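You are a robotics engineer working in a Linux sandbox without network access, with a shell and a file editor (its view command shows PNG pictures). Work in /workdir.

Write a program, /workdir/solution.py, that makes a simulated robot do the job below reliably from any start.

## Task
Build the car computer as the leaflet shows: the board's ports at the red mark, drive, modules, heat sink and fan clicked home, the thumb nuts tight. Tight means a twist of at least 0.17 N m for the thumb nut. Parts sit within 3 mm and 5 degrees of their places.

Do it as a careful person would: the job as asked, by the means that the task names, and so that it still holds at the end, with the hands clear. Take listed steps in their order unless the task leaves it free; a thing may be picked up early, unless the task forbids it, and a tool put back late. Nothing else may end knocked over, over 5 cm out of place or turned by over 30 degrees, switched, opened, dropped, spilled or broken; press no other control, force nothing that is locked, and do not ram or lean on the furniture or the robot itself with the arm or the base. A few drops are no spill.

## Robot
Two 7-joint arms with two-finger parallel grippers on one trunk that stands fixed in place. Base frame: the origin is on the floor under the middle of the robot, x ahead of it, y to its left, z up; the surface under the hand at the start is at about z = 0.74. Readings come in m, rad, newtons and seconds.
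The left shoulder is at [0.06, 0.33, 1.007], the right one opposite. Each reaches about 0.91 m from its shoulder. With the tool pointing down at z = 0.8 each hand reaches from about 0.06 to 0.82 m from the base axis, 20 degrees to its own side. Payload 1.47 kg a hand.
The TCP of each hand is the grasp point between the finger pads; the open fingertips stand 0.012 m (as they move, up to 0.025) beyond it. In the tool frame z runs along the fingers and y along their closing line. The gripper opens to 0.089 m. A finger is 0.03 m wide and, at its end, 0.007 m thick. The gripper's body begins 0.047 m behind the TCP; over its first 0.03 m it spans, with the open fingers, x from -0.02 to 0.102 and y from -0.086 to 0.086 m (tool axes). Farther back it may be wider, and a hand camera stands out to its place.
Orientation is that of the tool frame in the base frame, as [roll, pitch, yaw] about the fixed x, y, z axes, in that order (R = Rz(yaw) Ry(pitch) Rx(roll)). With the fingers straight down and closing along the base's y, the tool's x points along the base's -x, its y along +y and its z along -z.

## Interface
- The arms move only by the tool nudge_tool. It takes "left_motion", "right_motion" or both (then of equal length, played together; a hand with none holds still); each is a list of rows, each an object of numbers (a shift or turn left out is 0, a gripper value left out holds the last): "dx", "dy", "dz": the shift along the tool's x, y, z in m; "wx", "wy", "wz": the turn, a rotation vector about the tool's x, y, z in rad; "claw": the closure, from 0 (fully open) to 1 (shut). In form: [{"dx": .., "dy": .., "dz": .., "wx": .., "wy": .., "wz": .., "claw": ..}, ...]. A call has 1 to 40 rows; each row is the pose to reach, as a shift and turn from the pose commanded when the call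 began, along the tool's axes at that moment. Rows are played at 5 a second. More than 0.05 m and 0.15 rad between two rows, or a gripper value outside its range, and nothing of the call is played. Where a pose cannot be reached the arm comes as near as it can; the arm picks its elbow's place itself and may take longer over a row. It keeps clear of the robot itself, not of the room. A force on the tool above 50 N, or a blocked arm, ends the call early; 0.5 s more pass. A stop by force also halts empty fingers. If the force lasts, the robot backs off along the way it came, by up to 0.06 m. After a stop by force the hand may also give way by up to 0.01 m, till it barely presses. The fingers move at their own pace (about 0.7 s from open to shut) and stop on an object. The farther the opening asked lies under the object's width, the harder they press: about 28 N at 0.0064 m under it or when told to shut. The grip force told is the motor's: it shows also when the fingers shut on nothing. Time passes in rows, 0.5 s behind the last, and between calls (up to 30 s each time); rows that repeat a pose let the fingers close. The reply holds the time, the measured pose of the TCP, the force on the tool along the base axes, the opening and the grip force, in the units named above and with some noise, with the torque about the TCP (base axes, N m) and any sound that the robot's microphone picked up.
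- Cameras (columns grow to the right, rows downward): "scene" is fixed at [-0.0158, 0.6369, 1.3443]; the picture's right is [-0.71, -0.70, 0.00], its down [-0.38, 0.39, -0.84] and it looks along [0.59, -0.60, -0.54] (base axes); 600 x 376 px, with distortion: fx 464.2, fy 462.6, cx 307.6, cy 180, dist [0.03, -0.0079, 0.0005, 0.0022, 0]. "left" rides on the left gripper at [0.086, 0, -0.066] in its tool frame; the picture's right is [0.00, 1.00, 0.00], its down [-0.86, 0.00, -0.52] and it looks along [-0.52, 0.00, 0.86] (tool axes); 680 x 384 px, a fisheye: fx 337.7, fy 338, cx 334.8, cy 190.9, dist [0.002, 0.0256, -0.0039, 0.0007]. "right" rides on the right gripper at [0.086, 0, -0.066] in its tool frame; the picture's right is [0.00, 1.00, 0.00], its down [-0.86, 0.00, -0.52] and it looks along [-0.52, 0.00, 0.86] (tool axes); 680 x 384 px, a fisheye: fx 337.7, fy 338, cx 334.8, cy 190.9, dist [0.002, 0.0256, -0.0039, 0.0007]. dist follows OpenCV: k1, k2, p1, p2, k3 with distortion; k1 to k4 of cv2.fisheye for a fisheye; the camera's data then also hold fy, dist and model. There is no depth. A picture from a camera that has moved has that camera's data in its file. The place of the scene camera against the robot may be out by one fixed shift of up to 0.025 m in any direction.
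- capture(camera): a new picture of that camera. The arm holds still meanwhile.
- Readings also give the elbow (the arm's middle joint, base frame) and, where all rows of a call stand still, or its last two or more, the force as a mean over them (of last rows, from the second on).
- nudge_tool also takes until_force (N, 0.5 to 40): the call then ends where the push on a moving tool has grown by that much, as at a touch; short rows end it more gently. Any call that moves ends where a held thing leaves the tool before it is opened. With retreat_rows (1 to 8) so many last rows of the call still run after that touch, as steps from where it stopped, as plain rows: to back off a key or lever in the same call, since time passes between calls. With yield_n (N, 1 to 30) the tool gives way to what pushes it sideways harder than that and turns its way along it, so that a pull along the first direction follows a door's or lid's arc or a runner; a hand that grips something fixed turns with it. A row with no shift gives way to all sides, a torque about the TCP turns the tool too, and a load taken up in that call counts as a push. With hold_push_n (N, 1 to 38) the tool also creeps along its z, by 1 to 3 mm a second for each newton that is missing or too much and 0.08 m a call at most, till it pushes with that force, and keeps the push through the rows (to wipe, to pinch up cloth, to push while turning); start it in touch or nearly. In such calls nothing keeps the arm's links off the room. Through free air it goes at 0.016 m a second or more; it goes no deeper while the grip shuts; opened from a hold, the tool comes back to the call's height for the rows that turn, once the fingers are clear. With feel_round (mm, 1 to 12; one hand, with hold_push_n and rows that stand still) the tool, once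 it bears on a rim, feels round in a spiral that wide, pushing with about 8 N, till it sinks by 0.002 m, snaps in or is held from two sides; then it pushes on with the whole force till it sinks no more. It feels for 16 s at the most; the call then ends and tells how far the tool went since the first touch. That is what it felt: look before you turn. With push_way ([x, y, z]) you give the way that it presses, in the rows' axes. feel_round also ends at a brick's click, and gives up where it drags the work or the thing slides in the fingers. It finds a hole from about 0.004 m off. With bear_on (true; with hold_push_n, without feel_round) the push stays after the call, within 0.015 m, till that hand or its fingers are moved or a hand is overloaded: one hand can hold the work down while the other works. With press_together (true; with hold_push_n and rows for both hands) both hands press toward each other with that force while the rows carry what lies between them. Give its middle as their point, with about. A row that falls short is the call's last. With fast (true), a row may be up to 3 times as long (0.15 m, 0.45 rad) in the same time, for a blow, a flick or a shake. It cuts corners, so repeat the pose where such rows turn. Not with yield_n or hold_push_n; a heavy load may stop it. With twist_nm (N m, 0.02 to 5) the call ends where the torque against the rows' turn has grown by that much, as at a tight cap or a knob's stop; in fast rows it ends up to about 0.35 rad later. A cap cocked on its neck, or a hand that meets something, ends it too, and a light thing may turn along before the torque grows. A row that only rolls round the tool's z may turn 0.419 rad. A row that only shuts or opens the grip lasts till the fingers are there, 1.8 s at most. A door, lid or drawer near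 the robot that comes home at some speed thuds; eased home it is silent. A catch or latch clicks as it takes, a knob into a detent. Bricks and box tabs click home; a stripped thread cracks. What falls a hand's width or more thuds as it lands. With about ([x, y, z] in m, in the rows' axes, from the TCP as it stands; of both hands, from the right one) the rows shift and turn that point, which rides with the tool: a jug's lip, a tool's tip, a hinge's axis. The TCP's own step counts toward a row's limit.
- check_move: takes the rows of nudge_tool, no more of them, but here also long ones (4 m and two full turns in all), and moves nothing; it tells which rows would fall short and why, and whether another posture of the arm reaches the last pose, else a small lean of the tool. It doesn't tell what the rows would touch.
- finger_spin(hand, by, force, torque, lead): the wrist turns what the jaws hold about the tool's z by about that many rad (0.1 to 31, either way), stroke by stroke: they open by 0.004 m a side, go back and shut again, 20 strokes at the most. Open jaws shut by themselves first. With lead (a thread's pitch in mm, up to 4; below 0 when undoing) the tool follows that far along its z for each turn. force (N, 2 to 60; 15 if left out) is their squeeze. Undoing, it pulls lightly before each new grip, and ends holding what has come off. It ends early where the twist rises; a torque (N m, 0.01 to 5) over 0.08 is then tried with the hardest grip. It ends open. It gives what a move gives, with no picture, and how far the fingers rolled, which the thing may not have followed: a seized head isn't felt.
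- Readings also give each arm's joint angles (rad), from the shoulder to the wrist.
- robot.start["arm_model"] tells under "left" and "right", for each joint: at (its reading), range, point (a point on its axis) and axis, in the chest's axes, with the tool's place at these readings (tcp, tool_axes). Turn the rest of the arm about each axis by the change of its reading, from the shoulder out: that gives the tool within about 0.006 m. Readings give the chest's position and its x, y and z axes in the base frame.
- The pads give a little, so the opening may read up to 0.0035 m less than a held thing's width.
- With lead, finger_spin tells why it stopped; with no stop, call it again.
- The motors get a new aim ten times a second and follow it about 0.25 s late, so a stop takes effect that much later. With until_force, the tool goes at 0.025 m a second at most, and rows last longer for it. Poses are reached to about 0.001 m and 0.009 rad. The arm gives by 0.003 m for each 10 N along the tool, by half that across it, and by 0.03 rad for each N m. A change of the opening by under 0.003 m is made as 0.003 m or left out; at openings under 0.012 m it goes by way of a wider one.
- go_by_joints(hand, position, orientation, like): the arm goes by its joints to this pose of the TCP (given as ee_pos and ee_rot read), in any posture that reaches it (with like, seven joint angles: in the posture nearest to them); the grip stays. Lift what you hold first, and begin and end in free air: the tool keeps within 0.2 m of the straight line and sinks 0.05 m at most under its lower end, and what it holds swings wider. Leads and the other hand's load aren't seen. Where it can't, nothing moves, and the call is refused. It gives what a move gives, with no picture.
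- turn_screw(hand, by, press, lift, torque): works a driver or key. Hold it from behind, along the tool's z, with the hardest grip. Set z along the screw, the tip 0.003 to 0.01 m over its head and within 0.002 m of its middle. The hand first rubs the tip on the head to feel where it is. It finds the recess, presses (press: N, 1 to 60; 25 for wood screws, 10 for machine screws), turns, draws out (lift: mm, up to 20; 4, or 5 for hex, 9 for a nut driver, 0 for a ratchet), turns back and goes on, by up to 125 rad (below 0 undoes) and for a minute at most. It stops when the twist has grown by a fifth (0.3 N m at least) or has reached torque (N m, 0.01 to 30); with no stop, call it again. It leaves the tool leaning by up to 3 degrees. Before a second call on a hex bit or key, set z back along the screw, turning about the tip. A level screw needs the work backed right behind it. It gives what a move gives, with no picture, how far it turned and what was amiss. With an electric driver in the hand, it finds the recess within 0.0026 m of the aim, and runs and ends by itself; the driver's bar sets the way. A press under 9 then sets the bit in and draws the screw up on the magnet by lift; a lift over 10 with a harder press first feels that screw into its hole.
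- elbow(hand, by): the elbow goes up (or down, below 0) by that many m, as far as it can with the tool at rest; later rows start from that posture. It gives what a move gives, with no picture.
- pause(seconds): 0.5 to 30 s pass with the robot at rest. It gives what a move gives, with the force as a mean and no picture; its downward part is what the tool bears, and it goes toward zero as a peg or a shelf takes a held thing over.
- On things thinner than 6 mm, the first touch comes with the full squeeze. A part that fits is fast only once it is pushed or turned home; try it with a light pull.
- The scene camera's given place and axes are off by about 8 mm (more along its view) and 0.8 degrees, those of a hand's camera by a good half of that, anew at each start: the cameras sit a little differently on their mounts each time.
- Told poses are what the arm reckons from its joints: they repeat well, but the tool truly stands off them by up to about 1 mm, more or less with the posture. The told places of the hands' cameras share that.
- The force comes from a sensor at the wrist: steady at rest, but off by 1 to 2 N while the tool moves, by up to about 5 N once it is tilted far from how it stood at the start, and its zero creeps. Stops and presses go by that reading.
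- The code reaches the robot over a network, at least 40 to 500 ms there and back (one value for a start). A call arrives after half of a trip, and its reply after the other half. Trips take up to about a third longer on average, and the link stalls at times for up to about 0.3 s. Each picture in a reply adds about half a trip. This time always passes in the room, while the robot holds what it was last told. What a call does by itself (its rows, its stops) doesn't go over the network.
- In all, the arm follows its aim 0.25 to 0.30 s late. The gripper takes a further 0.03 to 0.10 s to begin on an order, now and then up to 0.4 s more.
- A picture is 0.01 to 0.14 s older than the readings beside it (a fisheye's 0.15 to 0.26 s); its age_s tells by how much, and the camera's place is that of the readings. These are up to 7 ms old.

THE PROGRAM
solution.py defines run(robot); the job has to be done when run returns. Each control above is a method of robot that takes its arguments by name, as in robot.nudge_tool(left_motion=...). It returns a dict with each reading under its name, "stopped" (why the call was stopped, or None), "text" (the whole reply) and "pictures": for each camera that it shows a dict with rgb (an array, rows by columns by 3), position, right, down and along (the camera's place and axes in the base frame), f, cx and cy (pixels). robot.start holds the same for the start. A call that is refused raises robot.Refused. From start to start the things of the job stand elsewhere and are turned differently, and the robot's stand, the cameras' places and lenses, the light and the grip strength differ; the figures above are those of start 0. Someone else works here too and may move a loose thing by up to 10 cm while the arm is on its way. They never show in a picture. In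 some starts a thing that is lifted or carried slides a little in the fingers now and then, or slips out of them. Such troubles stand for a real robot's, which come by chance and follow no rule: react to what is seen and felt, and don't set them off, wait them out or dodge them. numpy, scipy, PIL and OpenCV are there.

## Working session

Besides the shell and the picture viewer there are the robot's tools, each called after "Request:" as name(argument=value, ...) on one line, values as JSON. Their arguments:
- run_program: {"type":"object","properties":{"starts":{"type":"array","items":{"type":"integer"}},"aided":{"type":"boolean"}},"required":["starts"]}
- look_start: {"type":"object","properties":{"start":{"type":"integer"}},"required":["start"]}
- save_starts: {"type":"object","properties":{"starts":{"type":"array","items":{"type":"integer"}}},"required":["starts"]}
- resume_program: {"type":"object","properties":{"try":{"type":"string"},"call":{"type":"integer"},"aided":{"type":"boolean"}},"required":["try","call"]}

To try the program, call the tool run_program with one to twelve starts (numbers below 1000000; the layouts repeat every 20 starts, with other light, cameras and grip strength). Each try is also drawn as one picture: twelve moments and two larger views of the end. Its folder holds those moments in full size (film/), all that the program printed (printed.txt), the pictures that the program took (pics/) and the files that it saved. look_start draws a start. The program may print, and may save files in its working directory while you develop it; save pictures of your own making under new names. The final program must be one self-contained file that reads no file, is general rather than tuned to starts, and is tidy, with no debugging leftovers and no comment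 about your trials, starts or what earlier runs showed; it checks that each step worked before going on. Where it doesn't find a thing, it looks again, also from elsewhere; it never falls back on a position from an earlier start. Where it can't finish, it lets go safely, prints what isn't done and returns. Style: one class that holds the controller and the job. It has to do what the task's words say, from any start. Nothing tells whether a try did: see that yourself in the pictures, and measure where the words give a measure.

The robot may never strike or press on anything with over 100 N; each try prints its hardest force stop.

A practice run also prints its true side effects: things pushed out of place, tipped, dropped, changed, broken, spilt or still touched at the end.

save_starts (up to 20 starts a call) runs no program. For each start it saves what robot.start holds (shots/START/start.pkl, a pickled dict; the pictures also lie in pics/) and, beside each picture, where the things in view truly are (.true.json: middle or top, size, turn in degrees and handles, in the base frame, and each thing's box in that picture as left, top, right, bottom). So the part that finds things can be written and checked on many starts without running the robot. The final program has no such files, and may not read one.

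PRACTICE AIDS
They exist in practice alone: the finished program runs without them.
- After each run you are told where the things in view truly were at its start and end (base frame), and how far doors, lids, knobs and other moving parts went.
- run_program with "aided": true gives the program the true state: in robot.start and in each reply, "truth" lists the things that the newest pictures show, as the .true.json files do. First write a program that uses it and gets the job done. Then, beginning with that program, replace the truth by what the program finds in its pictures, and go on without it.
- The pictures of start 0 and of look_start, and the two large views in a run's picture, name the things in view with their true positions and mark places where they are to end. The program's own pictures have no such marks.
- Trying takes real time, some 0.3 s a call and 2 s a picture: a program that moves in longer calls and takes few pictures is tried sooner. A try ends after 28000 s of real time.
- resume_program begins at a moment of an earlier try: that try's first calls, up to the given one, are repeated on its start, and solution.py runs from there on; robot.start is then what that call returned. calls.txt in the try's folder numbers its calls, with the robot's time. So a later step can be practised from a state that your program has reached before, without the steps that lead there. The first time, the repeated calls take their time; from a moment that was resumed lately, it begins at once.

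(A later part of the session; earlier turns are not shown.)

```bash
cd /workdir && cat src/d_sight.py src/e_find.py
```

```text
# ---------------------------------------------------------------- fitting shapes to pictures

# How each colour differs from what lies around it, in the logarithms of red, green and blue.
CONTRAST = dict(red=(1, -1, 0), green=(-1, 1, 0), blue=(-1, 0, 1), yellow=(0.3, 0.7, -1), grey=(-1.5, 0, 1.5),
                glass=(-2.5, 0, 2.5), black=(-0.3, -0.2, 0), white=(0.2, 0, 0.3), brown=(0, -1, 0), pale=(0, 1, 0))


def make_view(picture, tool, eye, opening):
    rgb = picture["rgb"].astype(np.float32)
    return SimpleNamespace(image=cv2.GaussianBlur(rgb, (0, 0), 0.6), tool=tool, eye=eye, opening=opening,
                           focal=np.array([picture["f"], picture["fy"]]), dist=np.array(picture["dist"]),
                           centre=np.array([picture["cx"], picture["cy"]]))


def hidden(blockers, origin, points):
    """Which points lie behind one of the blockers, given as shapes with their poses."""
    result = np.zeros(len(points), bool)
    for shape, place in blockers:
        back = invert(place)
        start = carry(back, origin)
        rays = carry(back, points) - start
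        far, rays = np.linalg.norm(rays, axis=1), unit(rays)
        middle, radius = shape.middle - start, shape.radius
        near = np.flatnonzero(middle @ middle - np.maximum(rays @ middle, 0) ** 2 < radius ** 2)
        result[near] |= ray_depths(shape, start, rays[near]).min(1) < far[near] - 1.5 * MM
    return result


def in_picture(view, pixels, border=4):
    return np.all((pixels > border) & (pixels < np.array(view.image.shape[1::-1]) - 1 - border), axis=-1)


def visible_edges(shape, place, view, blockers):
    """The points of the shape's outline that the view should show, and how their pixels move with them."""
    camera = camera_of(view)
    to_camera = invert(camera) @ place
    origin = invert(to_camera)[:3, 3]
    index, points, tangents, outward = contour(shape, origin)
    owner, far = shape.owner[index], np.linalg.norm(points - origin, axis=1)
    inner = ray_depths(shape, origin, unit(points - outward * 0.05 * MM - origin))
    outer = ray_depths(shape, origin, unit(points + outward * far[:, None] * 0.002 - origin))
    nearest = outer.min(1)
    behind = shape.colours[outer.argmin(1)]
    merged = np.isfinite(nearest) & ((behind == shape.colours[owner]) | (behind == ""))
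    pixels = to_pixels(view, carry(to_camera, points))
    keep = (inner.min(1) > inner[np.arange(len(owner)), owner] - 0.1 * MM) & np.isfinite(inner.min(1))
    keep &= ~merged & (nearest > far - 4 * MM) & in_picture(view, pixels)
    keep[keep] = ~hidden(blockers, camera[:3, 3], carry(place, points[keep]))
    points, pixels = points[keep], pixels[keep]
    slopes = (to_pixels(view, carry(to_camera, points[:, None] + 1e-5 * np.eye(3))) - pixels[:, None]) / 1e-5
    along = unit(np.einsum("nk,nkj->nj", tangents[keep], slopes))
    across = along[:, ::-1] * [1, -1]
    across *= np.sign(np.einsum("nk,nkj,nj->n", outward[keep], slopes, across))[:, None]
    return SimpleNamespace(owner=owner[keep], points=points, pixels=pixels, along=along, across=across,
                           slope=np.einsum("nkj,nj->nk", slopes, across), to_camera=to_camera)


def match_edges(shape, edges, view, reach):
    """For each outline point, how many pixels outward the best edge of the picture lies, and how clear it is."""
    steps = np.arange(-reach - 2, reach + 2.01, 0.5)
    grid = (edges.pixels[:, None, None] + edges.across[:, None, None] * steps[:, None, None]
            + edges.along[:, None, None] * np.array([-1.2, 0, 1.2])[:, None])
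    profile = sample(view.image, grid).mean(2)
    steep = np.linalg.norm(profile[:, 2:] - profile[:, :-2], axis=2)
    wanted = np.array([CONTRAST.get(colour, (0, 0, 0)) for colour in shape.colours])[edges.owner]
    fall = np.einsum("nsc,nc->ns", np.log((profile[:, :-6] + 8) / (profile[:, 6:] + 8)), wanted)
    right_way = np.where(wanted.any(1)[:, None], np.clip(fall / 0.15, 0, 1), 0.6)
    before, here, after = steep[:, 1:-3], steep[:, 2:-2], steep[:, 3:-1]
    clear = (here >= before) * (here > after) * right_way * np.clip((here - 2) / (here + 4), 0, 1)
    best = np.argmax(clear * np.exp(-0.5 * (steps[3:-3] / (0.6 * reach)) ** 2), axis=1)
    pick = np.arange(len(best)), best
    bend = np.minimum(before[pick] - 2 * here[pick] + after[pick], -1e-6)
    return steps[3:-3][best] + np.clip(0.25 * (before[pick] - after[pick]) / bend, -0.3, 0.3), clear[pick]


def leverage(edges, to_frame):
    """How the edge points move in the picture when the shape shifts and turns in a given frame."""
    slope = edges.slope @ to_frame[:3, :3].T
    return np.c_[slope, np.cross(carry(to_frame, edges.points), slope)]


def fit(shape, place, views, spread, reaches=(6, 4, 3, 2, 2), blockers=(), expected=None, calibrate=False):
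    """Move a shape till its outline lies on the edges of the pictures.

    spread says how far it may be from the expected pose, along and about its own axes. Each view may be
    a little off its told pose. With calibrate the camera's mount is fitted too, with the fingers' help.
    """
    expected = place if expected is None else expected
    eye, count = views[0].eye, len(views)
    spreads = np.r_[spread, MOUNT_SPREAD if calibrate else np.full(6, 1e-8), np.tile(VIEW_SPREAD, count)]
    if count == 1:
        spreads[12:] = 1e-8
    errors = np.zeros((count, 6))
    for reach in reaches:
        slopes, gaps, clarity = [np.zeros((0, len(spreads)))], [[]], [[]]
        for k, view in enumerate(views):
            error = view.tool @ pose(errors[k, :3], errors[k, 3:]) @ invert(view.tool)
            terms = [(shape, error @ place, [(gripper_shape(view.opening), view.tool), *blockers])]
            for body, at, others in terms + calibrate * [(finger_shape(view.opening), view.tool, [])]:
                edges = visible_edges(body, at, view, others)
                gap, clear = match_edges(body, edges, view, reach)
                slope = np.zeros((len(gap), len(spreads)))
                slope[:, 6:12] = -leverage(edges, edges.to_camera)
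                if body is shape:
                    slope[:, :6] = leverage(edges, np.eye(4))
                    slope[:, 12 + 6 * k:18 + 6 * k] = leverage(edges, invert(view.tool) @ at)
                slopes, gaps, clarity = slopes + [slope], gaps + [gap], clarity + [clear]
        slope, gap, clear = np.vstack(slopes) * spreads, np.concatenate(gaps), np.concatenate(clarity)
        pull = np.r_[twist(invert(place) @ expected), calibrate * twist(invert(eye.mount) @ MOUNT), -errors.ravel()]
        step = np.zeros(len(spreads))
        for width in (0.6 * reach, 0.4 * reach, 0.3 * reach, 0.25 * reach):
            weight = 2 * clear / (1 + ((slope @ step - gap) / width) ** 2)
            firmness = slope.T @ (slope * weight[:, None]) + np.eye(len(spreads))
            step = np.linalg.solve(firmness, slope.T @ (weight * gap) + pull / spreads)
        agree = (np.abs(slope @ step - gap) < 1.0) * np.clip(clear / 0.4, 0, 1)
        step *= spreads
        place, errors = place @ pose(step[:3], step[3:6]), errors + step[12:].reshape(count, 6)
        if calibrate:
            eye.mount = eye.mount @ pose(step[6:9], step[9:12])
    doubt = (np.sqrt(np.diag(np.linalg.inv(firmness))) * spreads)[:6]
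    return SimpleNamespace(pose=place, match=agree.sum() / (len(agree) + 5), count=len(agree), doubt=doubt)


# ---------------------------------------------------------------- finding things by their colours

# A colour is a set of bounds: weights on lightness, redness and blueness against the table's wood, and the least sum.
COOL, WARM, PALE, DEEP, LIGHT, DARK = (0, -1, 1), (0, 1, -1), (0, 1, 1), (0, -1, -1), (0.5, 0, 0), (-0.5, 0, 0)
COLOURS = dict(
    red=[((0, 1, 0.5), 0.33)], green=[(DEEP, 0.18), (COOL, 0.1)], yellow=[(DEEP, 0.2), (WARM, 0.3)],
    blue=[(COOL, 0.75), ((0, 0, 1), 0.42)], grey=[(COOL, 0.28), (WARM, -0.75), (PALE, -0.12)],
    glass=[(COOL, 0.12), (WARM, -0.42), (PALE, -0.12), (DARK, 0.0), (LIGHT, -0.45)],
    white=[(COOL, 0.15), (WARM, -0.6), (PALE, -0.12), (LIGHT, -0.25)], black=[(DARK, 0.35), (COOL, 0.05)],
    metal=[(COOL, 0.12), (WARM, -0.7), (PALE, -0.15)], chip=[(DARK, 0.42)],
    brown=[(WARM, -0.15), (COOL, -0.4), (DARK, 0.1), ((0, 2, 2), 0.06)],
    bare=[(WARM, -0.15), ((0, -2, -2), -0.06), (LIGHT, -0.35)],
    wood=[(WARM, -0.15), (COOL, -0.5), (PALE, -0.17), (DEEP, -0.27)])
KEY_COLOUR = dict(chassis="grey", drive="blue", board="green", power="yellow", memory="green", sink="black",
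                  fan="blue", spacer="red", cover="glass", nut="yellow")
ON_SIDE = [spin(x=np.pi / 2), spin(x=-np.pi / 2)]
RESTS = dict(power=ON_SIDE, memory=[spin(y=np.pi / 2)], spacer=ON_SIDE[:1], nut=[ON_SIDE[0], spin(x=0.8), spin(x=np.pi)],
             fan=ON_SIDE[:1], sink=ON_SIDE[:1] + [spin(y=np.pi / 2)])
ROUND = ("spacer", "nut")
TABLE = 0.74
CELL = 0.004


def tones(view):
    logs = np.log(cv2.GaussianBlur(view.image, (0, 0), 0.8) + 8)
    return np.dstack([logs[..., 1], logs[..., 0] - logs[..., 1], logs[..., 2] - logs[..., 1]])


def learn_wood(view):
    """Note how the bare table looks to this camera."""
    tone = tones(view)[::4, ::4].reshape(-1, 3)
    tone = tone[(np.abs(tone[:, 1] - 0.23) < 0.12) & (np.abs(tone[:, 2] + 0.35) < 0.15)]
    if len(tone) > 2000 or not view.eye.wood:
        view.eye.wood.append(np.median(tone[tone[:, 0] >= np.percentile(tone[:, 0], 60)], axis=0))


def colour_maps(view, colours, blockers):
    """How well each pixel shows each colour; a last layer tells where the view is free."""
    tone = tones(view) - np.median(view.eye.wood, axis=0).astype(np.float32)
    layers = [np.min([np.clip((tone @ np.float32(w) - least) / 0.16 + 0.5, 0, 1) for w, least in COLOURS[c]], axis=0)
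              for c in colours]
    rows, columns = tone.shape[:2]
    pixels = np.stack(np.meshgrid(np.arange(2, columns, 4), np.arange(2, rows, 4)), -1)
    camera = camera_of(view)
    rays = to_rays(view, pixels.reshape(-1, 2)) @ camera[:3, :3].T
    covered = hidden([(gripper_shape(view.opening), view.tool), *blockers], camera[:3, 3], camera[:3, 3] + 2 * rays)
    free = cv2.resize(cv2.erode((~covered).reshape(pixels.shape[:2]).astype(np.float32), None), (columns, rows))
    free[[0, -1]] = free[:, [0, -1]] = 0
    return np.dstack([layer * free for layer in layers] + [free])


@functools.lru_cache(maxsize=None)
def probes(kind):
    """Points on a thing's faces with their normals, colours and weights."""
    shape, random, found = SHAPES[kind], np.random.default_rng(1), {}
    for colour, is_round, low, high in zip(shape.colours, shape.round, shape.low, shape.high):
        half = (high - low) / 2
        areas = np.prod(half) / half
        axis = random.choice(3, 300, p=areas / areas.sum())
        normals = np.eye(3)[axis] * random.choice([-1, 1], (300, 1))
        points = np.where(normals != 0, normals, random.uniform(-0.92, 0.92, (300, 3)))
        if is_round:
            normals[axis < 2] = points[axis < 2] = unit(points[axis < 2] * [1, 1, 0])
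            points[axis < 2, 2] = random.uniform(-0.92, 0.92, np.sum(axis < 2))
        keep = np.hypot(*points.T[:2]) < (1.01 if is_round else 2)
        points = (low + high) / 2 + points * half
        keep &= clearance(shape, points + 0.6 * MM * normals) > 0.59 * MM
        keep &= (normals[:, 2] > -0.5) | (kind in RESTS)
        if colour in COLOURS:
            found.setdefault(colour, []).extend(np.c_[points, normals][keep])
    share = {colour: 60 if colour == KEY_COLOUR[kind] else 24 for colour in found}
    rows = np.vstack([random.permutation(found[colour])[:share[colour]] for colour in found])
    layer = np.concatenate([[k] * min(share[colour], len(found[colour])) for k, colour in enumerate(found)])
    return SimpleNamespace(points=rows[:, :3], normals=rows[:, 3:], layer=layer, colours=[*found, "wood"])


def lowest(shape, places):
    """Height of the shape's lowest point in each pose."""
    slope, half = places[..., 2, None, :3], (shape.high - shape.low) / 2
    flat = np.where(shape.round, np.hypot(slope[..., 0], slope[..., 1]) * half[:, 0],
                    np.sum(np.abs(slope[..., :2]) * half[:, :2], -1))
    depth = np.sum(slope * (shape.low + half), -1) - flat - np.abs(slope[..., 2]) * half[:, 2]
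    return places[..., 2, 3] + depth.min(-1)


def colour_score(kind, places, views, maps, detail=1.0):
    """For each pose, how well the pictures show the thing's colours there, and its ground around it."""
    shape, probe = SHAPES[kind], probes(kind)
    turns, origins = places[:, :3, :3].transpose(0, 2, 1), places[:, None, :3, 3]
    angles = (np.arange(24) + 0.5) * np.pi / 12
    ring = np.c_[np.cos(angles), np.sin(angles), 0 * angles]
    if kind in RESTS:
        ring = shape.middle[None] @ turns + origins + ring * (shape.radius + 6 * MM)
        ring[..., 2] = lowest(shape, places)[:, None]
    else:
        half = shape.half + 10 * MM
        ring = (shape.middle * [1, 1, 0] + half * ring / np.abs(ring).max(1, keepdims=True)) @ turns + origins
    points = np.concatenate([probe.points @ turns + origins, ring], 1).astype(np.float32)
    normals = np.concatenate([probe.normals @ turns, np.broadcast_to(UP, ring.shape)], 1)
    layer = np.r_[probe.layer, [len(probe.colours) - 1] * 24]
    shown = seen = 0
    for view, layers in zip(views, maps):
        facing = np.clip(3 * np.sum(normals * unit(camera_of(view)[:3, 3] - points), -1), 0, 1)
        column, row = np.clip(np.rint(project(view, points)), 0, np.array(layers.shape[1::-1]) - 1).astype(int).T
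        shown, seen = shown + facing * layers[row.T, column.T, layer], seen + facing * layers[row.T, column.T, -1]
    groups = np.eye(len(probe.colours))[layer]
    share = shown @ groups / (seen @ groups + 0.15 * groups.sum(0))
    key = probe.colours.index(KEY_COLOUR[kind])
    weights = np.full(len(probe.colours), detail)
    weights[[key, -1]] = 2, 1.5
    return (np.exp(np.log(share + 0.15) @ weights / weights.sum()) - 0.15) * np.minimum(1, 4 * share[:, key])


def jiggle(places, pivot, scale, random):
    """Copies of the poses, shifted and turned at random about a point of the thing."""
    steps = random.normal(size=(len(places), 6)) * scale
    moved = places.copy()
    moved[:, :3, :3] = Rotation.from_rotvec(steps[:, 3:]).as_matrix() @ places[:, :3, :3]
    moved[:, :3, 3] += steps[:, :3] + (places - moved)[:, :3, :3] @ pivot
    return moved


def propose(kind, views, maps, region):
    """Likely poses of a thing, the best first, with its middle and its foot between the region's two corners."""
    shape, probe, random = SHAPES[kind], probes(kind), np.random.default_rng(len(views))
    key, pivot, size = probe.colours.index(KEY_COLOUR[kind]), shape.middle, 2 * shape.radius
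    rests, (low, high), loose = np.array([np.eye(4)] * 2 + RESTS.get(kind, [])), region, kind != "chassis"

    def score(places, detail):
        spots = np.c_[(places[:, :3, :3] @ pivot + places[:, :3, 3])[:, :2], lowest(shape, places)]
        outside = np.abs(np.clip(spots, low - 0.002, high + 0.002) - spots).sum(1)
        return colour_score(kind, places, views, maps, detail) - 20 * outside

    seeds = []
    for view, layers in zip(views, maps):
        pixels = np.argwhere(layers[..., key] > 0.6)[:, ::-1]
        spots = on_level(view, pixels, (low[2] + high[2]) / 2)[:, :2]
        border = size / 2 + high[2] - low[2]
        keep = np.all((spots > low[:2] - border) & (spots < high[:2] + border), 1)
        if keep.sum() > 3:
            _, cell, crowd = np.unique(spots[keep] // size @ [1, 1000], return_inverse=True, return_counts=True)
            odds, count = 1 / np.maximum(crowd[cell], 20), 6000 // len(views)
            places = jiggle(rests[random.integers(len(rests), size=count)], pivot, [0, 0, 0, 0, 0, 100], random)
            places[:, 2, 3] += random.uniform(low[2], high[2], count) - lowest(shape, places)
            anchors = np.einsum("nij,nj->ni", places[:, :3, :3], random.choice(probe.points[probe.layer == key], count))
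            chosen = random.choice(pixels[keep], count, p=odds / odds.sum())
            places[:, :3, 3] = on_level(view, chosen, places[:, 2, 3] + anchors[:, 2]) - anchors
            seeds.append(places)
    if not seeds:
        return []
    places = np.concatenate(seeds)
    scores = score(places, 0.3)
    scale = np.array([0.1 * size, 0.1 * size, 0.004 * loose, 0.12 * loose, 0.12 * loose, 0.25])
    for shrink, count in zip((1, 0.7, 0.5, 0.4, 0.3, 0.2, 0.15, 0.1), (24, 24, 16, 16, 12, 12, 12, 12)):
        best = places[distinct(places, scores, pivot, 0.3 * size, count)]
        brood = jiggle(np.repeat(best, 50, axis=0), pivot, scale * shrink, random)
        places = np.concatenate([brood] + [best @ spin(z=k * np.pi / 2) for k in range(4)])
        scores = score(places, 1.3 - shrink)
    best = distinct(places, scores, pivot, 0.3 * size, 8)
    return [places[k] for k in best if scores[k] > max(0.15, 0.6 * scores.max())]


def distinct(places, scores, pivot, apart, count):
    """Indices of the best poses; of those near one another only a few, and only if they are turned differently."""
    middles, scores, chosen = places[:, :3, :3] @ pivot + places[:, :3, 3], scores.copy(), []
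    for _ in range(count):
        k = int(np.argmax(scores))
        close = np.linalg.norm(middles - middles[k], axis=1) < apart
        alike = np.sum(places[:, :3, :3] * places[k, :3, :3], (1, 2)) > 2.5
        scores[close] -= 0.12
        scores[close & alike] = -np.inf
        chosen.append(k)
    return chosen


def at_rest(kind, place, rests):
    """The poses near this one in which a thing lies on the table, a mat or its rails in one of the given ways."""
    ups, up = [rest[2, :3] for rest in rests], place[2, :3]
    if kind in ROUND:
        ups = [np.r_[unit(up[:2] + 1e-6) * np.hypot(*other[:2]), other[2]] for other in ups]
    middle = carry(place, SHAPES[kind].middle)
    place = shift(*middle) @ swing(place[:3, :3] @ max(ups, key=up.dot), UP) @ shift(*-middle) @ place
    foot = lowest(SHAPES[kind], place) - TABLE
    return [shift(z=height - foot) @ place for height in (0, 0.008, 0.017) if abs(height - foot) < 0.007]


def fit_level(kind, place, views, blockers, reaches):
    """Fit a thing that can only slide and turn on the level."""
    axes = place[2, :3] ** 2
    spread = np.r_[0.0006 * axes + 0.01 * (1 - axes), 0.2 * axes + 0.004 * (1 - axes)]
    return fit(SHAPES[kind], place, views, spread, reaches, blockers)


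def measure(kind, place, views, blockers, reaches=(6, 4, 3, 2, 2)):
    """Fit a loose thing; it is taken to be at rest on a level, unless the pictures say otherwise."""
    free = fit(SHAPES[kind], place, views, [0.01, 0.01, 0.01, 0.2, 0.2, 0.2], reaches, blockers)
    starts = at_rest(kind, free.pose, [np.eye(4), *RESTS.get(kind, [])])
    if tilt(free.pose) > 0.1:
        starts += at_rest(kind, place, [np.eye(4)])
    feet = [np.r_[carry(start, SHAPES[kind].middle)[:2], lowest(SHAPES[kind], start) + 2 * MM] for start in starts]
    starts = [start for start, foot in zip(starts, feet) if distance_from(blockers, foot[None]) > 0]
    free.match *= 0.93
    return max([free] + [fit_level(kind, start, views, blockers, reaches) for start in starts], key=lambda r: r.match)


def detect(kind, views, region, others, ground, hints=()):
    """The ways in which the views may show a thing of this kind among the others, the best first."""
    maps = [colour_maps(view, probes(kind).colours, others) for view in views]
    results = []
    for place in [*hints, *propose(kind, views, maps, region)]:
        result = measure(kind, place, views, others + ground, (8, 6, 4, 3, 2, 2))
        result.score = result.match * np.sqrt(max(colour_score(kind, result.pose[None], views, maps)[0], 0))
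        results.append(result)
    return sorted(results, key=lambda result: -result.score)


def from_above(views, colours, points):
    """How well the views show each of the colours at a grid of points; zero where none of them sees it."""
    seen = sum(sample(colour_maps(view, colours, []), project(view, points)) for view in views)
    return np.moveaxis(seen[..., :-1] / (seen[..., -1:] + 0.1), -1, 0)


def level_grid(middle, reach, height):
    steps = np.arange(-reach, reach + CELL / 2, CELL)
    return np.dstack(np.broadcast_arrays(middle[0] + steps[:, None], middle[1] + steps, height))


def find_patch(views, colour, size, middle):
    """The pose of a rectangle of this colour and size on the bare table, near the middle and facing the robot."""
    points = level_grid(middle, 0.4, TABLE + 0.007)
    inside, outside = from_above(views, [colour, "bare"], points)
    cells = np.rint(np.array(size[::-1]) / CELL / 2).astype(int) * 2 + 1
    found, count = [], len(points)
    for yaw in np.arange(-24, 25, 1.5):
        turn = cv2.getRotationMatrix2D((count // 2, count // 2), -yaw, 1)
        turned = cv2.warpAffine(inside - outside, turn, (count, count))
        small, large = (cv2.boxFilter(turned, -1, (cells + more).tolist(), normalize=False) for more in (0, 12))
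        near = (2 * small - large)[count // 4:-count // 4, count // 4:-count // 4]
        row, column = np.array(np.unravel_index(near.argmax(), near.shape)) + count // 4 - count // 2
        found.append((near.max(), shift(*middle[:2], TABLE) @ spin(z=np.radians(yaw)) @ shift(row * CELL, column * CELL)))
    return max(found, key=lambda entry: entry[0])[1]


def find_corner(views, middle):
    """The table's near right corner, where its bare wood ends at the floor and at the wall."""
    points = level_grid(middle, 0.7, TABLE)
    bare, = from_above(views, ["bare"], points)
    corner = []
    for axis, first, last, breadth in ((0, -0.4, -0.12, 0.35), (1, -0.68, -0.42, 0.15)):
        along, across = np.moveaxis(points[..., axis] - middle[axis], axis, 0)[:, 0], np.abs(points[..., 1 - axis] - middle[1 - axis])
        profile = np.mean(bare, axis=1 - axis, where=across < breadth)
        rise = np.convolve(profile, [1] * 4 + [0] + [-1] * 4, "same") * (along > first) * (along < last)
        corner.append(middle[axis] + along[rise.argmax()])
    return corner
```

```bash
cd /workdir && cat src/e2_grips.py src/f1_move.py
```

```text
def fins_along_y(place, views):
    """The heat sink's pose, turned so that its fins run along its y axis."""
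    steps = np.arange(-0.016, 0.016, 0.0005)
    points = carry(place, np.dstack(np.broadcast_arrays(steps[:, None], steps, 0.017)))
    tops = np.log([sample(view.image, project(view, points)).sum(2) + 20 for view in views])
    ripple_x, ripple_y = (np.abs(np.diff(tops.mean(axis), axis=1)).sum() for axis in (2, 1))
    return place if ripple_x > ripple_y else place @ spin(z=np.pi / 2)


# ---------------------------------------------------------------- ways to hold the parts

# Pairs of faces for the fingers: how much worse they are than the best, their middle (x, y), the axis across them,
# their distance, half their breadth, and the heights between which the pads may lie.
FACES = dict(
    chassis=[(0, x, 0, 1, 62, 14, 10.7, 15.7) for x in (-29, 29)]
    + [(7, x, y, axis, 5.8, 0.5, 62, 87) for x, y in POSTS for axis in (0, 1)],
    drive=[(0, 0, 0, 1, 54, 38, 1, 10), (2, 0, 0, 0, 78, 26, 1, 10)],
    board=[(0, 0, 46, 1, 18, 28, 7.8, 18), (1, 0, 46, 0, 57.6, 9, 3, 18), (2, -18, 3, 0, 52, 26, 2.6, 6.7),
           (1, -5, -44, 1, 16, 25, 2.6, 8.8), (1, 36, 0, 0, 10, 37, 2.6, 8.8)],
    power=[(0, 0, 0, 1, 10, 22, 8.8, 28), (3, 0, 0, 0, 44, 4, 1, 28), (3, 0, 0, 0, 44, 4, 9, 32)],
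    memory=[(0, 0, 0, 0, 3.6, 30, 10, 25), (3, 0, 0, 1, 68, 2, 10, 30)],
    sink=[(0, 0, 0, 0, 46, 22, 6, 18), (1, 0, 0, 1, 46, 22, 6, 18)],
    fan=[(0, 0, 0, 0, 40, 20, 4.5, 12)],
    spacer=[(0, 0, 0, 1, 14, 0.5, 18, 42), (1.5, 0, 0, 1, 14, 0.5, 1, 41)],
    cover=[(0, 0, 0, 1, 12, 23, 6, 22), (1, 0, 0, 0, 48, 6, 6, 22)],
    nut=[(0, 0, 0, 1, 25, 0.5, 4, 15)])
SYMMETRY = dict(chassis=1, drive=1, board=1, power=2, memory=2, sink=2, fan=4, spacer=12, cover=2, nut=12)
LEANS = np.arange(-15, 17) * np.pi / 16


def alike(kind, place):
    """All the poses in which a thing looks as it does in this one."""
    if kind in ROUND and 0.05 < tilt(place) < 3.1:
        place = place @ spin(z=np.arctan2(-place[2, 0], place[2, 1]))
    ends = [place] + [place @ shift(z=0.042) @ spin(x=np.pi)] * (kind == "spacer")
    return [end @ spin(z=2 * np.pi * k / SYMMETRY[kind]) for end in ends for k in range(SYMMETRY[kind])]


def slant(tool):
    """How far the fingers are from pointing down."""
    return np.pi - tilt(tool)


@functools.lru_cache(maxsize=2048)
def lay_pads(face, yaw, lean, floors):
    """The tool's pose on a pair of faces, as deep as the floors allow; these are planes in the thing's frame."""
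    cost, x, y, axis, width, breadth, low, high = face
    middle, turn, steps = np.array([x, y, (low + high) / 2]) * MM, fingers_down(yaw, lean), np.linspace(-1, 1, 7)
    spots = np.array([a * breadth * np.eye(3)[1 - axis] + b * (high - low) / 2 * UP for a in steps for b in steps])
    spots = spots * MM @ turn[:3, :3]
    tips = np.stack(np.meshgrid(np.arange(-14, 15, 2) if lean else 0, 0, np.arange(-12, 25, 0.2)), -1).reshape(-1, 3) * MM
    inside = np.minimum(tips[:, 2:] - spots[:, 2], 0.015 - np.abs(tips[:, :1] - spots[:, 0]))
    corners = np.array(list(itertools.product((-15, 15), (-width / 2 - 8, width / 2 + 8), [0]))) * MM
    corners, floors = middle + carry(turn, tips[:, None] + corners), np.array([(0, 0, 1, low * MM - 1e-6), *floors])
    free = np.all(corners @ floors[:, :3].T >= floors[:, 3], axis=(1, 2))
    best = np.argmax(free * (1 + np.clip(inside, 0, 0.008).mean(1) - 0.01 * np.abs(tips).sum(1)))
    hold, depth = shift(*middle) @ turn @ shift(*tips[best] - tip_length(width * MM) * UP), inside[best].max() * free[best]
    return dict(hold=hold, width=width * MM, middle=middle, depth=depth, cost=cost + 6 * max(1 - depth / 0.01, 0) ** 2)


def grips(kind, place, goals, slants):
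    """The ways to take a thing so that it can be held at some of the goals, with the fingers slanting no more than given."""
    def floor(at, spare):
        return (*at[2, :3].round(3), round(lowest(SHAPES[kind], at) - at[2, 3] + spare, 4))

    found, starts = [], alike(kind, place)
    for face, lean, half_turns in itertools.product(FACES[kind], LEANS, range(1 + (SYMMETRY[kind] == 1))):
        yaw = (half_turns + (1 - face[3]) / 2) * np.pi
        turn = fingers_down(yaw, lean)
        ends = [goal for goal in goals if slant(goal @ turn) < slants[1]]
        for start in starts if ends else ():
            depth = np.inf
            for spare in (0.8 * MM, 2.6 * MM) if slant(start @ turn) < slants[0] else ():
                grip = SimpleNamespace(**lay_pads(face, yaw, lean, (floor(start, spare), floor(ends[0], spare))), start=start, ends=ends)
                if 2.4 * MM < grip.depth < depth:
                    grip.cost += 8 * slant(ends[0] @ turn) * (slants[1] < 1)
                    found.append(grip)
                    depth = grip.depth
    return found


def strain(arm, tool):
    """How awkward a pose is for the arm."""
    across = max(-arm.side * tool[1, 3], 0)
    stretch = max(0.03 - spare_reach(arm, tool), 0)
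    return 100 * stretch + 4 * across + 1.5 * (wrist_roll(arm, tool) / np.pi) ** 4 + 2 * slant(tool) ** 2


# ---------------------------------------------------------------- the robot and its job

ROW_KEYS = ("dx", "dy", "dz", "wx", "wy", "wz")
PARKING = dict(left=shift(0.30, 0.47, 1.03) @ fingers_down(1.6), right=shift(0.30, -0.33, 1.03) @ fingers_down(-1.6))
HOVER = 0.045
OVER_POSTS = TABLE + 0.1
STEEP = (1.05, 1.25)
# How much wider than a thing the jaws open and how far they keep from others, from roomy to tight.
ROOM = ((0.014, 0.005), (0.008, 0.0025), (0.005, 0.001))
# How many there are of each part, and the score at which the pictures are taken to show one.
STOCK = dict(board=(1, 0.4), drive=(1, 0.45), fan=(1, 0.45), sink=(1, 0.42), cover=(1, 0.35), spacer=(4, 0.5),
             nut=(4, 0.42), memory=(1, 0.3), power=(1, 0.15))
# The leaflet's steps: the part, what it goes onto, its seat on that, and how far over the seat it begins to enter.
STEPS = ([("drive", "chassis", (0, 0, 9.5), 6.2), ("board", "chassis", (0, 0, 29), 58.5),
          ("power", "board", (-5, -44, 2), 6.8), ("memory", "board", (36, 0, 2), 6.8),
          ("sink", "board", (-18, 3, 4), 2.7), ("fan", "sink", (0, 0, 15), 3)]
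         + [("spacer", "chassis", (x, y, 31), 56.7) for x, y in POSTS] + [("cover", "chassis", (0, 0, 73), 14.7)]
         + [("nut", "chassis", (x, y, 77), 10.7) for x, y in POSTS])
CLICKING = ("drive", "power", "memory", "sink", "fan")
NUT_TORQUE = 0.22


class Builder:
    """Drives the two arms, keeps track of where everything is, and builds the computer.

    A step that fails raises RuntimeError; the part is then looked for again and the step is repeated.
    """

    def __init__(self, robot):
        self.robot, self.state, self.clicked = robot, robot.start, False
        chest = np.array(robot.start["chest position"])
        self.arms = {hand: make_arm(robot.start["arm_model"][hand], chest) for hand in HANDS}
        self.eyes = {hand: SimpleNamespace(mount=MOUNT, wood=[]) for hand in HANDS}
        self.offsets = {hand: np.zeros(3) for hand in HANDS}
        self.things, self.mats, self.drawn = [], [], np.zeros(3)
        self.room = self.add("room", shift(0.2, -0.5, TABLE))
        self.chassis = self.add("chassis", shift(0.55, 0, TABLE))

    # ------------------------------------------------------------ where things are

    def add(self, kind, place):
        """Note a thing. Its holder is None, a hand or the thing that it is built onto; at is its pose on that."""
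        thing = SimpleNamespace(identity=object(), kind=kind, shape=SHAPES[kind], holder=None, at=place)
        self.things.append(thing)
        return thing

    def place_of(self, thing):
        if thing is None:
            return np.eye(4)
        return self.tool(thing) if thing in HANDS else self.place_of(thing.holder) @ thing.at

    def middle_of(self, thing):
        return carry(self.place_of(thing), thing.shape.middle)

    def put(self, thing, place, holder):
        thing.holder, thing.at = holder, invert(self.place_of(holder)) @ place

    def obstacles(self, *apart):
        return [(thing.shape, self.place_of(thing)) for thing in self.things
                if thing.holder not in HANDS and thing not in apart]

    def held(self, hand):
        return next((thing for thing in self.things if thing.holder == hand), None)

    def loose(self, kinds=STOCK):
        return [thing for thing in self.things if thing.kind in kinds and thing.holder is None]

    def mounted(self):
        return [thing for thing in self.things if thing.holder not in (None, *HANDS)]

    # ------------------------------------------------------------ moving

    def call(self, control, **arguments):
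        """Use one of the robot's controls, and tell why it stopped, if it did."""
        try:
            self.state = getattr(self.robot, control)(**arguments)
        except self.robot.Refused as refusal:
            raise RuntimeError(f"{control} was refused: {refusal}") from refusal
        self.clicked |= "snap" in self.state["text"]
        return self.state["stopped"]

    def tool(self, hand):
        turn = Rotation.from_euler("xyz", self.state[hand + "_ee_rot"]).as_matrix()
        return pose(self.state[hand + "_ee_pos"] + self.offsets[hand], turn)

    def opening(self, hand):
        return self.state[hand + "_gripper_width"]

    def play(self, hand, rows, **options):
        stopped = self.call("nudge_tool", **{hand + "_motion": rows}, **options)
        load = self.held(hand)
        if load and self.opening(hand) < load.grip.width / 2:
            raise RuntimeError(f"the {load.kind} has slipped out of the fingers")
        return stopped

    def move(self, hand, goal, step=0.03, **options):
        """Move along a straight line, in rows of about that length."""
        way = twist(invert(self.tool(hand)) @ goal)
        count = int(np.clip(np.ceil(max(np.linalg.norm(way[:3]) / step, np.linalg.norm(way[3:]) / 0.12)), 1, 40))
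        rows = [dict(zip(ROW_KEYS, (way * (k + 1) / count).tolist())) for k in range(count)]
        return self.play(hand, rows, **options)

    def approach(self, hand, goal):
        """Move close to things, and stop at a touch."""
        if self.move(hand, goal, 0.01, until_force=6) and np.linalg.norm((goal - self.tool(hand))[:3, 3]) > 0.003:
            raise RuntimeError("the hand has met something on its way")

    def settle(self, hand, goal):
        """Correct the pose a few times, since the joints move in small steps."""
        for _ in range(5):
            miss = np.abs(twist(invert(self.tool(hand)) @ goal))
            if miss[:2].max() < 0.0003 and miss[2] < 0.0008 and miss[3:].max() < 0.004:
                break
            self.move(hand, goal)

    def push(self, hand, force, radius=0.0):
        """Push down with a force, giving way to the sides, either on the spot or while going round a circle."""
        axes = self.tool(hand)[:3, :3]
        angles = np.linspace(0, 2 * np.pi, 8 + int(radius / 0.00014))
        circle = np.c_[np.cos(angles), np.sin(angles), 0 * angles] * radius @ axes
        rows = [dict(zip(ROW_KEYS, point.tolist())) for point in circle] + [{}]
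        self.play(hand, rows, hold_push_n=force, yield_n=4 if radius else 1, push_way=(-UP @ axes).tolist())

    def jaws(self, hand, opening):
        self.play(hand, [dict(claw=float(np.clip(1 - opening / FULL_OPENING, 0, 1)))])

    def is_clear(self, hand, joints, margin, obstacles):
        """Whether gripper, load and arm keep their distance in this posture."""
        tool, points, _ = forward(self.arms[hand], joints)
        now = forward(self.arms[hand], self.state[hand + "_joint angles"])[1]
        wall = min(self.room.at[1, 3] + 0.07, now[:, 1].min() - 0.01)
        load = self.held(hand)
        bodies = [(hull_shape(round(self.opening(hand), 3)), tool)] + ([(load.shape, tool @ load.at)] if load else [])
        return points[:, 1].min() > wall and gap(bodies, obstacles, margin) >= margin

    def travel(self, hand, goal):
        """Go to a pose in free air: up, across by the joints, and down, no higher than the things in between demand."""
        if goal is not PARKING[hand]:
            self.park(HANDS[hand == "left"])
        arm, start, obstacles = self.arms[hand], self.tool(hand), self.obstacles()
        for height in TABLE + np.array([0.13, 0.16, 0.20, 0.25, 0.32]):
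            up, over = raised(arm, start, height), raised(arm, goal, height)
            rises = up[2, 3] > start[2, 3] + 0.002
            first = posture(arm, up) if rises else np.array(self.state[hand + "_joint angles"])
            last = posture(arm, over)
            if first is None or last is None:
                continue
            count = 4 + int(np.abs(last - first) @ [30, 30, 20, 20, 10, 10, 4])
            if all(self.is_clear(hand, joints, 0.014, obstacles) for joints in np.linspace(first, last, count)):
                break
        else:
            raise RuntimeError("there is no free way for the arm")
        stopped = rises and self.move(hand, up)
        stopped = stopped or self.call(
            "go_by_joints", hand=hand, position=(over[:3, 3] - self.offsets[hand]).tolist(), like=last.tolist(),
            orientation=Rotation.from_matrix(over[:3, :3]).as_euler("xyz").tolist())
        if stopped:
            raise RuntimeError(stopped)
        if over[2, 3] > goal[2, 3] + 0.002:
            self.approach(hand, goal)

    def park(self, hand):
        if np.linalg.norm((self.tool(hand) - PARKING[hand])[:3, 3]) > 0.03:
            self.travel(hand, PARKING[hand])
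```

```bash
cd /workdir && cat src/f2_see.py src/f3_plan.py
```

```text
    # ------------------------------------------------------------ looking

    def shoot(self, hand):
        self.play(hand, [{}])
        picture = self.robot.capture(camera=hand)["pictures"][hand]
        return make_view(picture, self.tool(hand), self.eyes[hand], self.opening(hand))

    def look(self, hand, point, distance, yaw, lean):
        """Aim the hand's camera at a point, as nearly as asked as the arm and the room allow, and take a picture."""
        obstacles = self.obstacles()
        for farther, more_yaw, more_lean in itertools.product(
                (0, 0.04, 0.1, 0.2), (0, 0.4, -0.4, 0.9, -0.9, np.pi), (0, 0.25, -0.25, 0.5, -0.5)):
            turn = fingers_down(yaw + more_yaw, lean + more_lean)
            tool = shift(*(point - carry(turn @ MOUNT, [0, 0, distance + farther]))) @ turn
            joints = posture(self.arms[hand], tool)
            if joints is not None and self.is_clear(hand, joints, 0.02, obstacles):
                self.travel(hand, tool)
                return self.shoot(hand)
        raise RuntimeError("the camera can't be brought to a place")

    def nearer_hand(self, point):
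        return self.held("left") and "right" or self.held("right") and "left" or HANDS[int(point[1] < 0)]

    def survey(self, hand, point):
        """Three wide pictures of the table around a point."""
        if not self.held(hand) and self.opening(hand) < 0.08:
            self.jaws(hand, FULL_OPENING)
        views = [self.look(hand, point, 0.33, self.arms[hand].side * yaw, -0.25) for yaw in (4.7, 3.0, 0.9)]
        for view in views:
            learn_wood(view)
        return views

    def region(self, middle, reach, height=0.0):
        """Two corners of the part of the table around a point."""
        low = np.maximum(middle[:2] - reach, self.room.at[:2, 3])
        return np.array([[*low, TABLE], [*(middle[:2] + reach), TABLE + height]])

    def chassis_places(self, views, reach):
        maps = [colour_maps(view, probes("chassis").colours, []) for view in views]
        return propose("chassis", views, maps, self.region(self.middle_of(self.chassis), reach))

    def calibrate(self, hand, views):
        """Fit the mount of the hand's camera on the chassis, which the given views show; tell where the hand sees it."""
        for least in (0.75, 0.7, 0.6, 0.5):
            self.chassis.at = (self.chassis_places(views, 0.3) + [self.chassis.at])[0]
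            views = [self.look(hand, self.middle_of(self.chassis), 0.2, self.arms[hand].side * yaw, lean)
                     for yaw, lean in ((0.5, 0.2), (1.8, -0.1), (3.3, -0.25), (4.7, 0.15))]
            for view in views:
                learn_wood(view)
            for place in self.chassis_places(views, 0.1)[:4]:
                self.eyes[hand].mount = MOUNT
                result = fit(self.chassis.shape, place, views, [0.01, 0.01, 0.01, 0.002, 0.002, 0.05],
                             (20, 14, 10, 6, 4, 3, 2, 2), calibrate=True)
                if result.match > least:
                    return result.pose, views
            self.eyes[hand].mount = MOUNT
            views = self.survey(hand, self.middle_of(self.chassis))
        raise RuntimeError("the chassis is not to be seen")

    def get_to_know(self):
        """Calibrate both cameras, and find the chassis, the mats, the leaflet, the table's corner and the parts."""
        views = [make_view(self.robot.start["pictures"][hand], self.tool(hand), self.eyes[hand], self.opening(hand))
                 for hand in HANDS]
        for view in views:
            learn_wood(view)
        close, wide, known = [], {}, None
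        for hand in HANDS[::-1]:
            seen, views = self.calibrate(hand, views)
            self.offsets[hand][2] = TABLE - seen[2, 3]
            if known is not None and np.linalg.norm((known - seen)[:2, 3]) < 0.008:
                self.offsets[hand][:2] = (known - seen)[:2, 3]
            for view in views:
                view.tool = shift(*self.offsets[hand]) @ view.tool
            known = self.chassis.at = shift(*seen[:3, 3] + self.offsets[hand]) @ spin(z=heading(seen))
            beside = known[:3, 3] + [0, 0.26 * self.arms[hand].side, 0]
            close, wide[hand], kind = close + views, self.survey(hand, beside), hand + "_mat"
            place = find_patch(wide[hand], "brown", 2 * SHAPES[kind].half[:2], beside)
            self.mats.append(self.add(kind, fit_level(kind, place, wide[hand], [], (8, 6, 4, 3, 2, 2)).pose))
        middle, views = (self.mats[0].at + self.mats[1].at)[:3, 3] / 2, wide["left"] + wide["right"]
        place = find_patch(close + views, "white", (0.03, 0.43), middle + [0.18, 0, 0]) @ shift(-0.019)
        self.add("leaflet", fit_level("leaflet", place @ spin(y=-LEAFLET_SLOPE), views, [], (14, 8, 6, 4, 3, 2, 2)).pose)
        self.room.at = shift(*find_corner(views, middle), TABLE)
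        self.find_missing([(wide[hand], self.region(mat.at[:3, 3], 0.26, 0.017)) for hand, mat in zip(HANDS[::-1], self.mats)])

    def find_missing(self, areas, hints=()):
        """Look for the parts whose places are not known, in areas given by their views and their regions."""
        ground = [(mat.shape, mat.at) for mat in self.mats]
        for kind, (count, least) in STOCK.items():
            for _ in range(min(count, 2)):
                if sum(thing.kind == kind for thing in self.things) == count:
                    break
                others, near = self.obstacles(self.room, *self.mats), [thing.at for thing in hints if thing.kind == kind]
                results = [result for views, region in areas for result in detect(kind, views, region, others, ground, near)]
                for result in sorted(results, key=lambda result: -result.score):
                    middle = carry(result.pose, SHAPES[kind].middle)
                    if (result.score > least and sum(thing.kind == kind for thing in self.things) < count
                            and lowest(SHAPES[kind], result.pose) > TABLE - 0.005
                            and distance_from(self.obstacles(self.room, *self.mats), middle[None]) > 0.003):
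                        self.add(kind, result.pose)

    def take_stock(self, views, middle, reach, hints=()):
        """Measure the loose parts around a point anew, forget those that are gone, and look for the missing ones."""
        for thing in self.loose():
            if np.linalg.norm(self.middle_of(thing) - middle) < reach:
                result = measure(thing.kind, thing.at, views, self.obstacles(thing, self.room))
                if result.match > 0.45:
                    thing.at = result.pose
                elif result.match < 0.25 and result.count > 30:
                    self.things.remove(thing)
        by_chassis = np.linalg.norm(self.middle_of(self.chassis) - middle) < 0.13
        self.find_missing([(views, self.region(middle, reach, 0.06 if by_chassis else 0.017))], hints)

    def look_round(self, point):
        """Bring what is known of the chassis and of the parts around a point up to date."""
        point = np.r_[point[:2], TABLE]
        views = self.survey(self.nearer_hand(point), point)
        if np.linalg.norm(self.middle_of(self.chassis) - point) < 0.2:
            results = []
            for place in [self.chassis.at] + self.chassis_places(views, 0.13):
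                blockers = [(thing.shape, place @ invert(self.chassis.at) @ self.place_of(thing))
                            for thing in self.mounted() if thing.kind != "cover"]
                results.append(fit_level("chassis", place, views, blockers, (12, 8, 6, 4, 3, 2, 2)))
            self.chassis.at = max(results, key=lambda result: result.match).pose
        self.take_stock(views, point, 0.22)

    def inspect(self, thing):
        """Look closely at a loose part from two sides; give the part that is there and the pictures."""
        middle = self.middle_of(thing)
        hand = self.nearer_hand(middle)
        arm = self.arms[hand]
        self.jaws(hand, FULL_OPENING)
        views = [self.look(hand, middle, 0.16 + thing.shape.radius, bearing(arm, middle) + arm.side * yaw, -0.15)
                 for yaw in (2.35, 3.92)]
        self.things.remove(thing)
        self.take_stock(views, middle, 0.1, [thing])
        found = min(self.loose([thing.kind]), key=lambda other: np.linalg.norm(self.middle_of(other) - middle), default=None)
        if found is None or np.linalg.norm(self.middle_of(found) - middle) > 0.03:
            raise RuntimeError(f"the {thing.kind} is not where it was")
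        if found.kind == "sink":
            found.at = fins_along_y(found.at, views)
        return found, views

    def measure_load(self, view, load):
        """Measure how a part sits in the fingers; it can only have slid and turned between the pads."""
        across, place = load.at[1, :3] ** 2, view.tool @ load.at
        spread = np.r_[0.0002 * across + 0.003 * (1 - across), 0.1 * across + 0.004 * (1 - across)]
        slid = fit(load.shape, place, [view], spread, (12, 8, 6, 4, 3, 2, 2), self.obstacles(self.room))
        kept = fit(load.shape, place, [view], np.minimum(spread, [0.0003] * 3 + [0.01] * 3), (3, 2, 2), self.obstacles(self.room))
        load.at = invert(view.tool) @ (slid if slid.match > kept.match + 0.08 else kept).pose

    def aim(self, hand, base):
        """Measure the part in the fingers and the thing that it goes onto, in the same picture."""
        view, load = self.shoot(hand), self.held(hand)
        self.measure_load(view, load)
        blockers = [(thing.shape, self.place_of(thing)) for thing in self.things
                    if thing not in (base, self.room) and thing.kind != "cover"]
        before = self.place_of(base)
        result = fit(base.shape, before, [view], [0.002, 0.002, 0.0007, 0.002, 0.002, 0.02], (10, 6, 4, 3, 2, 2), blockers)
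        if result.match < 0.3:
            raise RuntimeError(f"the {base.kind} is not where it was")
        self.chassis.at = result.pose @ invert(before) @ self.chassis.at

    # ------------------------------------------------------------ planning

    def stance(self, hand, thing, grip, places, bound=np.inf):
        """Of the places of a thing, the one where the hand can best take or leave it; None if none is under the bound."""
        arm, obstacles, best = self.arms[hand], self.obstacles(thing), None
        for cost, place in sorted(((strain(arm, place @ grip.hold), place) for place in places), key=lambda pair: pair[0]):
            tool = place @ grip.hold
            hover = tool @ shift(z=-HOVER)
            high = shift(z=OVER_POSTS - place[2, 3]) @ tool if place[2, 3] > TABLE + 0.009 and tilt(place) < 0.1 and place is not grip.start else hover
            if cost >= bound:
                break
            if (min(spare_reach(arm, tool), spare_reach(arm, high)) < 0.003
                    or np.linalg.norm((tool - PARKING[HANDS[hand == "left"]])[:2, 3]) < 0.21):
                continue
            way = [tool, tool @ shift(z=-HOVER / 2), hover, shift(z=0.025) @ hover, shift(z=0.05) @ hover]
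            for tightness, (extra, margin) in enumerate(ROOM):
                opening, lift, least = min(grip.width + extra, FULL_OPENING), shift(z=margin), margin - 0.0003
                hulls = [(hull_shape(opening), lift @ step) for step in way]
                if (cost + tightness < bound and gap([(hull_shape(grip.width), lift @ tool)], obstacles, margin) > least
                        and gap(hulls, obstacles + [(thing.shape, place)], margin) > least):
                    postures = [posture(arm, step) for step in (tool, high)]
                    if all(joints is not None and abs(joints[6]) < 2.75 and self.is_clear(hand, joints, 0, [])
                           for joints in postures):
                        bound = cost + tightness
                        best = SimpleNamespace(cost=bound, place=place, opening=opening)
                    break
        return best

    def plan(self, thing, goals, slants):
        """The easiest way for one hand to take a thing and to leave it at one of the goals, or None."""
        options = [(grip.cost + strain(self.arms[hand], grip.start @ grip.hold), hand, grip)
                   for grip in grips(thing.kind, thing.at, goals, slants) for hand in HANDS]
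        best, bound = None, np.inf
        for least, hand, grip in sorted(options, key=lambda option: option[0]):
            take = least < bound and self.stance(hand, thing, grip, [grip.start], bound - grip.cost)
            leave = take and self.stance(hand, thing, grip, grip.ends, bound - grip.cost - take.cost)
            if leave:
                bound = grip.cost + take.cost + leave.cost
                best = SimpleNamespace(hand=hand, thing=thing, grip=grip, take=take, leave=leave, cost=bound)
        return best

    def plan_relay(self, thing, hand):
        """A way to stand a thing up where that hand can take it, or else to lay it down where it can be stood up."""
        upright = self.free_places(thing, np.eye(4), hand)
        plan = self.plan(thing, upright, STEEP)
        if plan or tilt(thing.at) < 1 or not upright:
            return plan
        for rest in RESTS.get(thing.kind, [spin(y=np.pi / 2)]):
            lying = self.free_places(thing, rest, hand)
            for grip in sorted(grips(thing.kind, lying[0], upright, (0.8, 1.05)), key=lambda grip: grip.cost)[:8]:
                second = self.stance(hand, thing, grip, [place @ invert(lying[0]) @ grip.start for place in lying])
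                if second and self.stance(hand, thing, grip, grip.ends):
                    plan = self.plan(thing, alike(thing.kind, second.place), STEEP)
                if plan:
                    return plan
        return None

    def free_places(self, thing, rest, hand):
        """Poses on the table or a mat, near a thing and well in a hand's reach, where it can rest in the given way."""
        obstacles, near, corner = self.obstacles(thing), self.middle_of(thing), self.room.at[:3, 3]
        room = make_shape(rod("black", 0, 0, np.hypot(*thing.shape.half[:2]) / MM + 12, 1, 45), spacing=6)
        foot = room.points[room.points[:, 2] < 1.5 * MM] - 2 * MM * UP
        spots = np.array(list(itertools.product(corner[0] + np.arange(0.05, 0.33, 0.025),
                                                self.chassis.at[1, 3] + np.arange(-0.35, 0.36, 0.025), (TABLE, TABLE + 0.008))))
        rest, found = shift(z=-lowest(thing.shape, rest)) @ rest, []
        for spot in spots[np.argsort(np.linalg.norm(spots - near, axis=1))]:
            if (len(found) < 8 and spare_reach(self.arms[hand], shift(*spot) @ fingers_down()) > 0.05
                    and np.linalg.norm(spot[:2] - PARKING[HANDS[hand == "left"]][:2, 3]) > 0.24
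                    and all(np.linalg.norm(spot - other) > 0.04 for other in found)
                    and distance_from(obstacles, foot + spot).max() < 0 and gap([(room, shift(*spot))], obstacles, MM) > 0):
                found.append(spot)
        return [shift(*spot) @ spin(z=yaw) @ rest for spot in found for yaw in np.arange(16) * np.pi / 8]

    def best_reach(self, point):
        """The spare reach over a point of the arm that has more of it, and that arm."""
        tool = shift(*point[:2], OVER_POSTS + 0.035) @ fingers_down()
        return max((spare_reach(self.arms[hand], tool), hand) for hand in HANDS)

    def chassis_goals(self):
        """Poses near the chassis' own in which the arms reach all over it, the best first; none if they do so now."""
        def spare(place):
            posts = carry(place, np.c_[POSTS, np.zeros(4)] * MM)
            middle = shift(*place[:2, 3], OVER_POSTS + 0.035) @ fingers_down()
            return min([self.best_reach(post)[0] for post in posts] + [spare_reach(self.arms["left"], middle) - 0.03])

        now, obstacles = self.chassis.at, self.obstacles(self.room, self.chassis, *self.mounted())
        if spare(now) > 0.012:
            return []
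        ways = [np.array([x, y, 0]) for x in np.arange(0, -0.12, -0.01) for y in np.arange(-0.06, 0.061, 0.01)]
        ways.sort(key=lambda way: 0.25 * np.linalg.norm(way) - min(spare(shift(*way) @ now), 0.025))
        goals = (shift(*way) @ now for way in ways if spare(shift(*way) @ now) > spare(now) + 0.005
                 and gap([(self.chassis.shape, shift(*way * part) @ shift(z=-0.005) @ now) for part in (0.5, 1)], obstacles, 0.005) >= 0.005)
        return list(itertools.islice(goals, 6))
```

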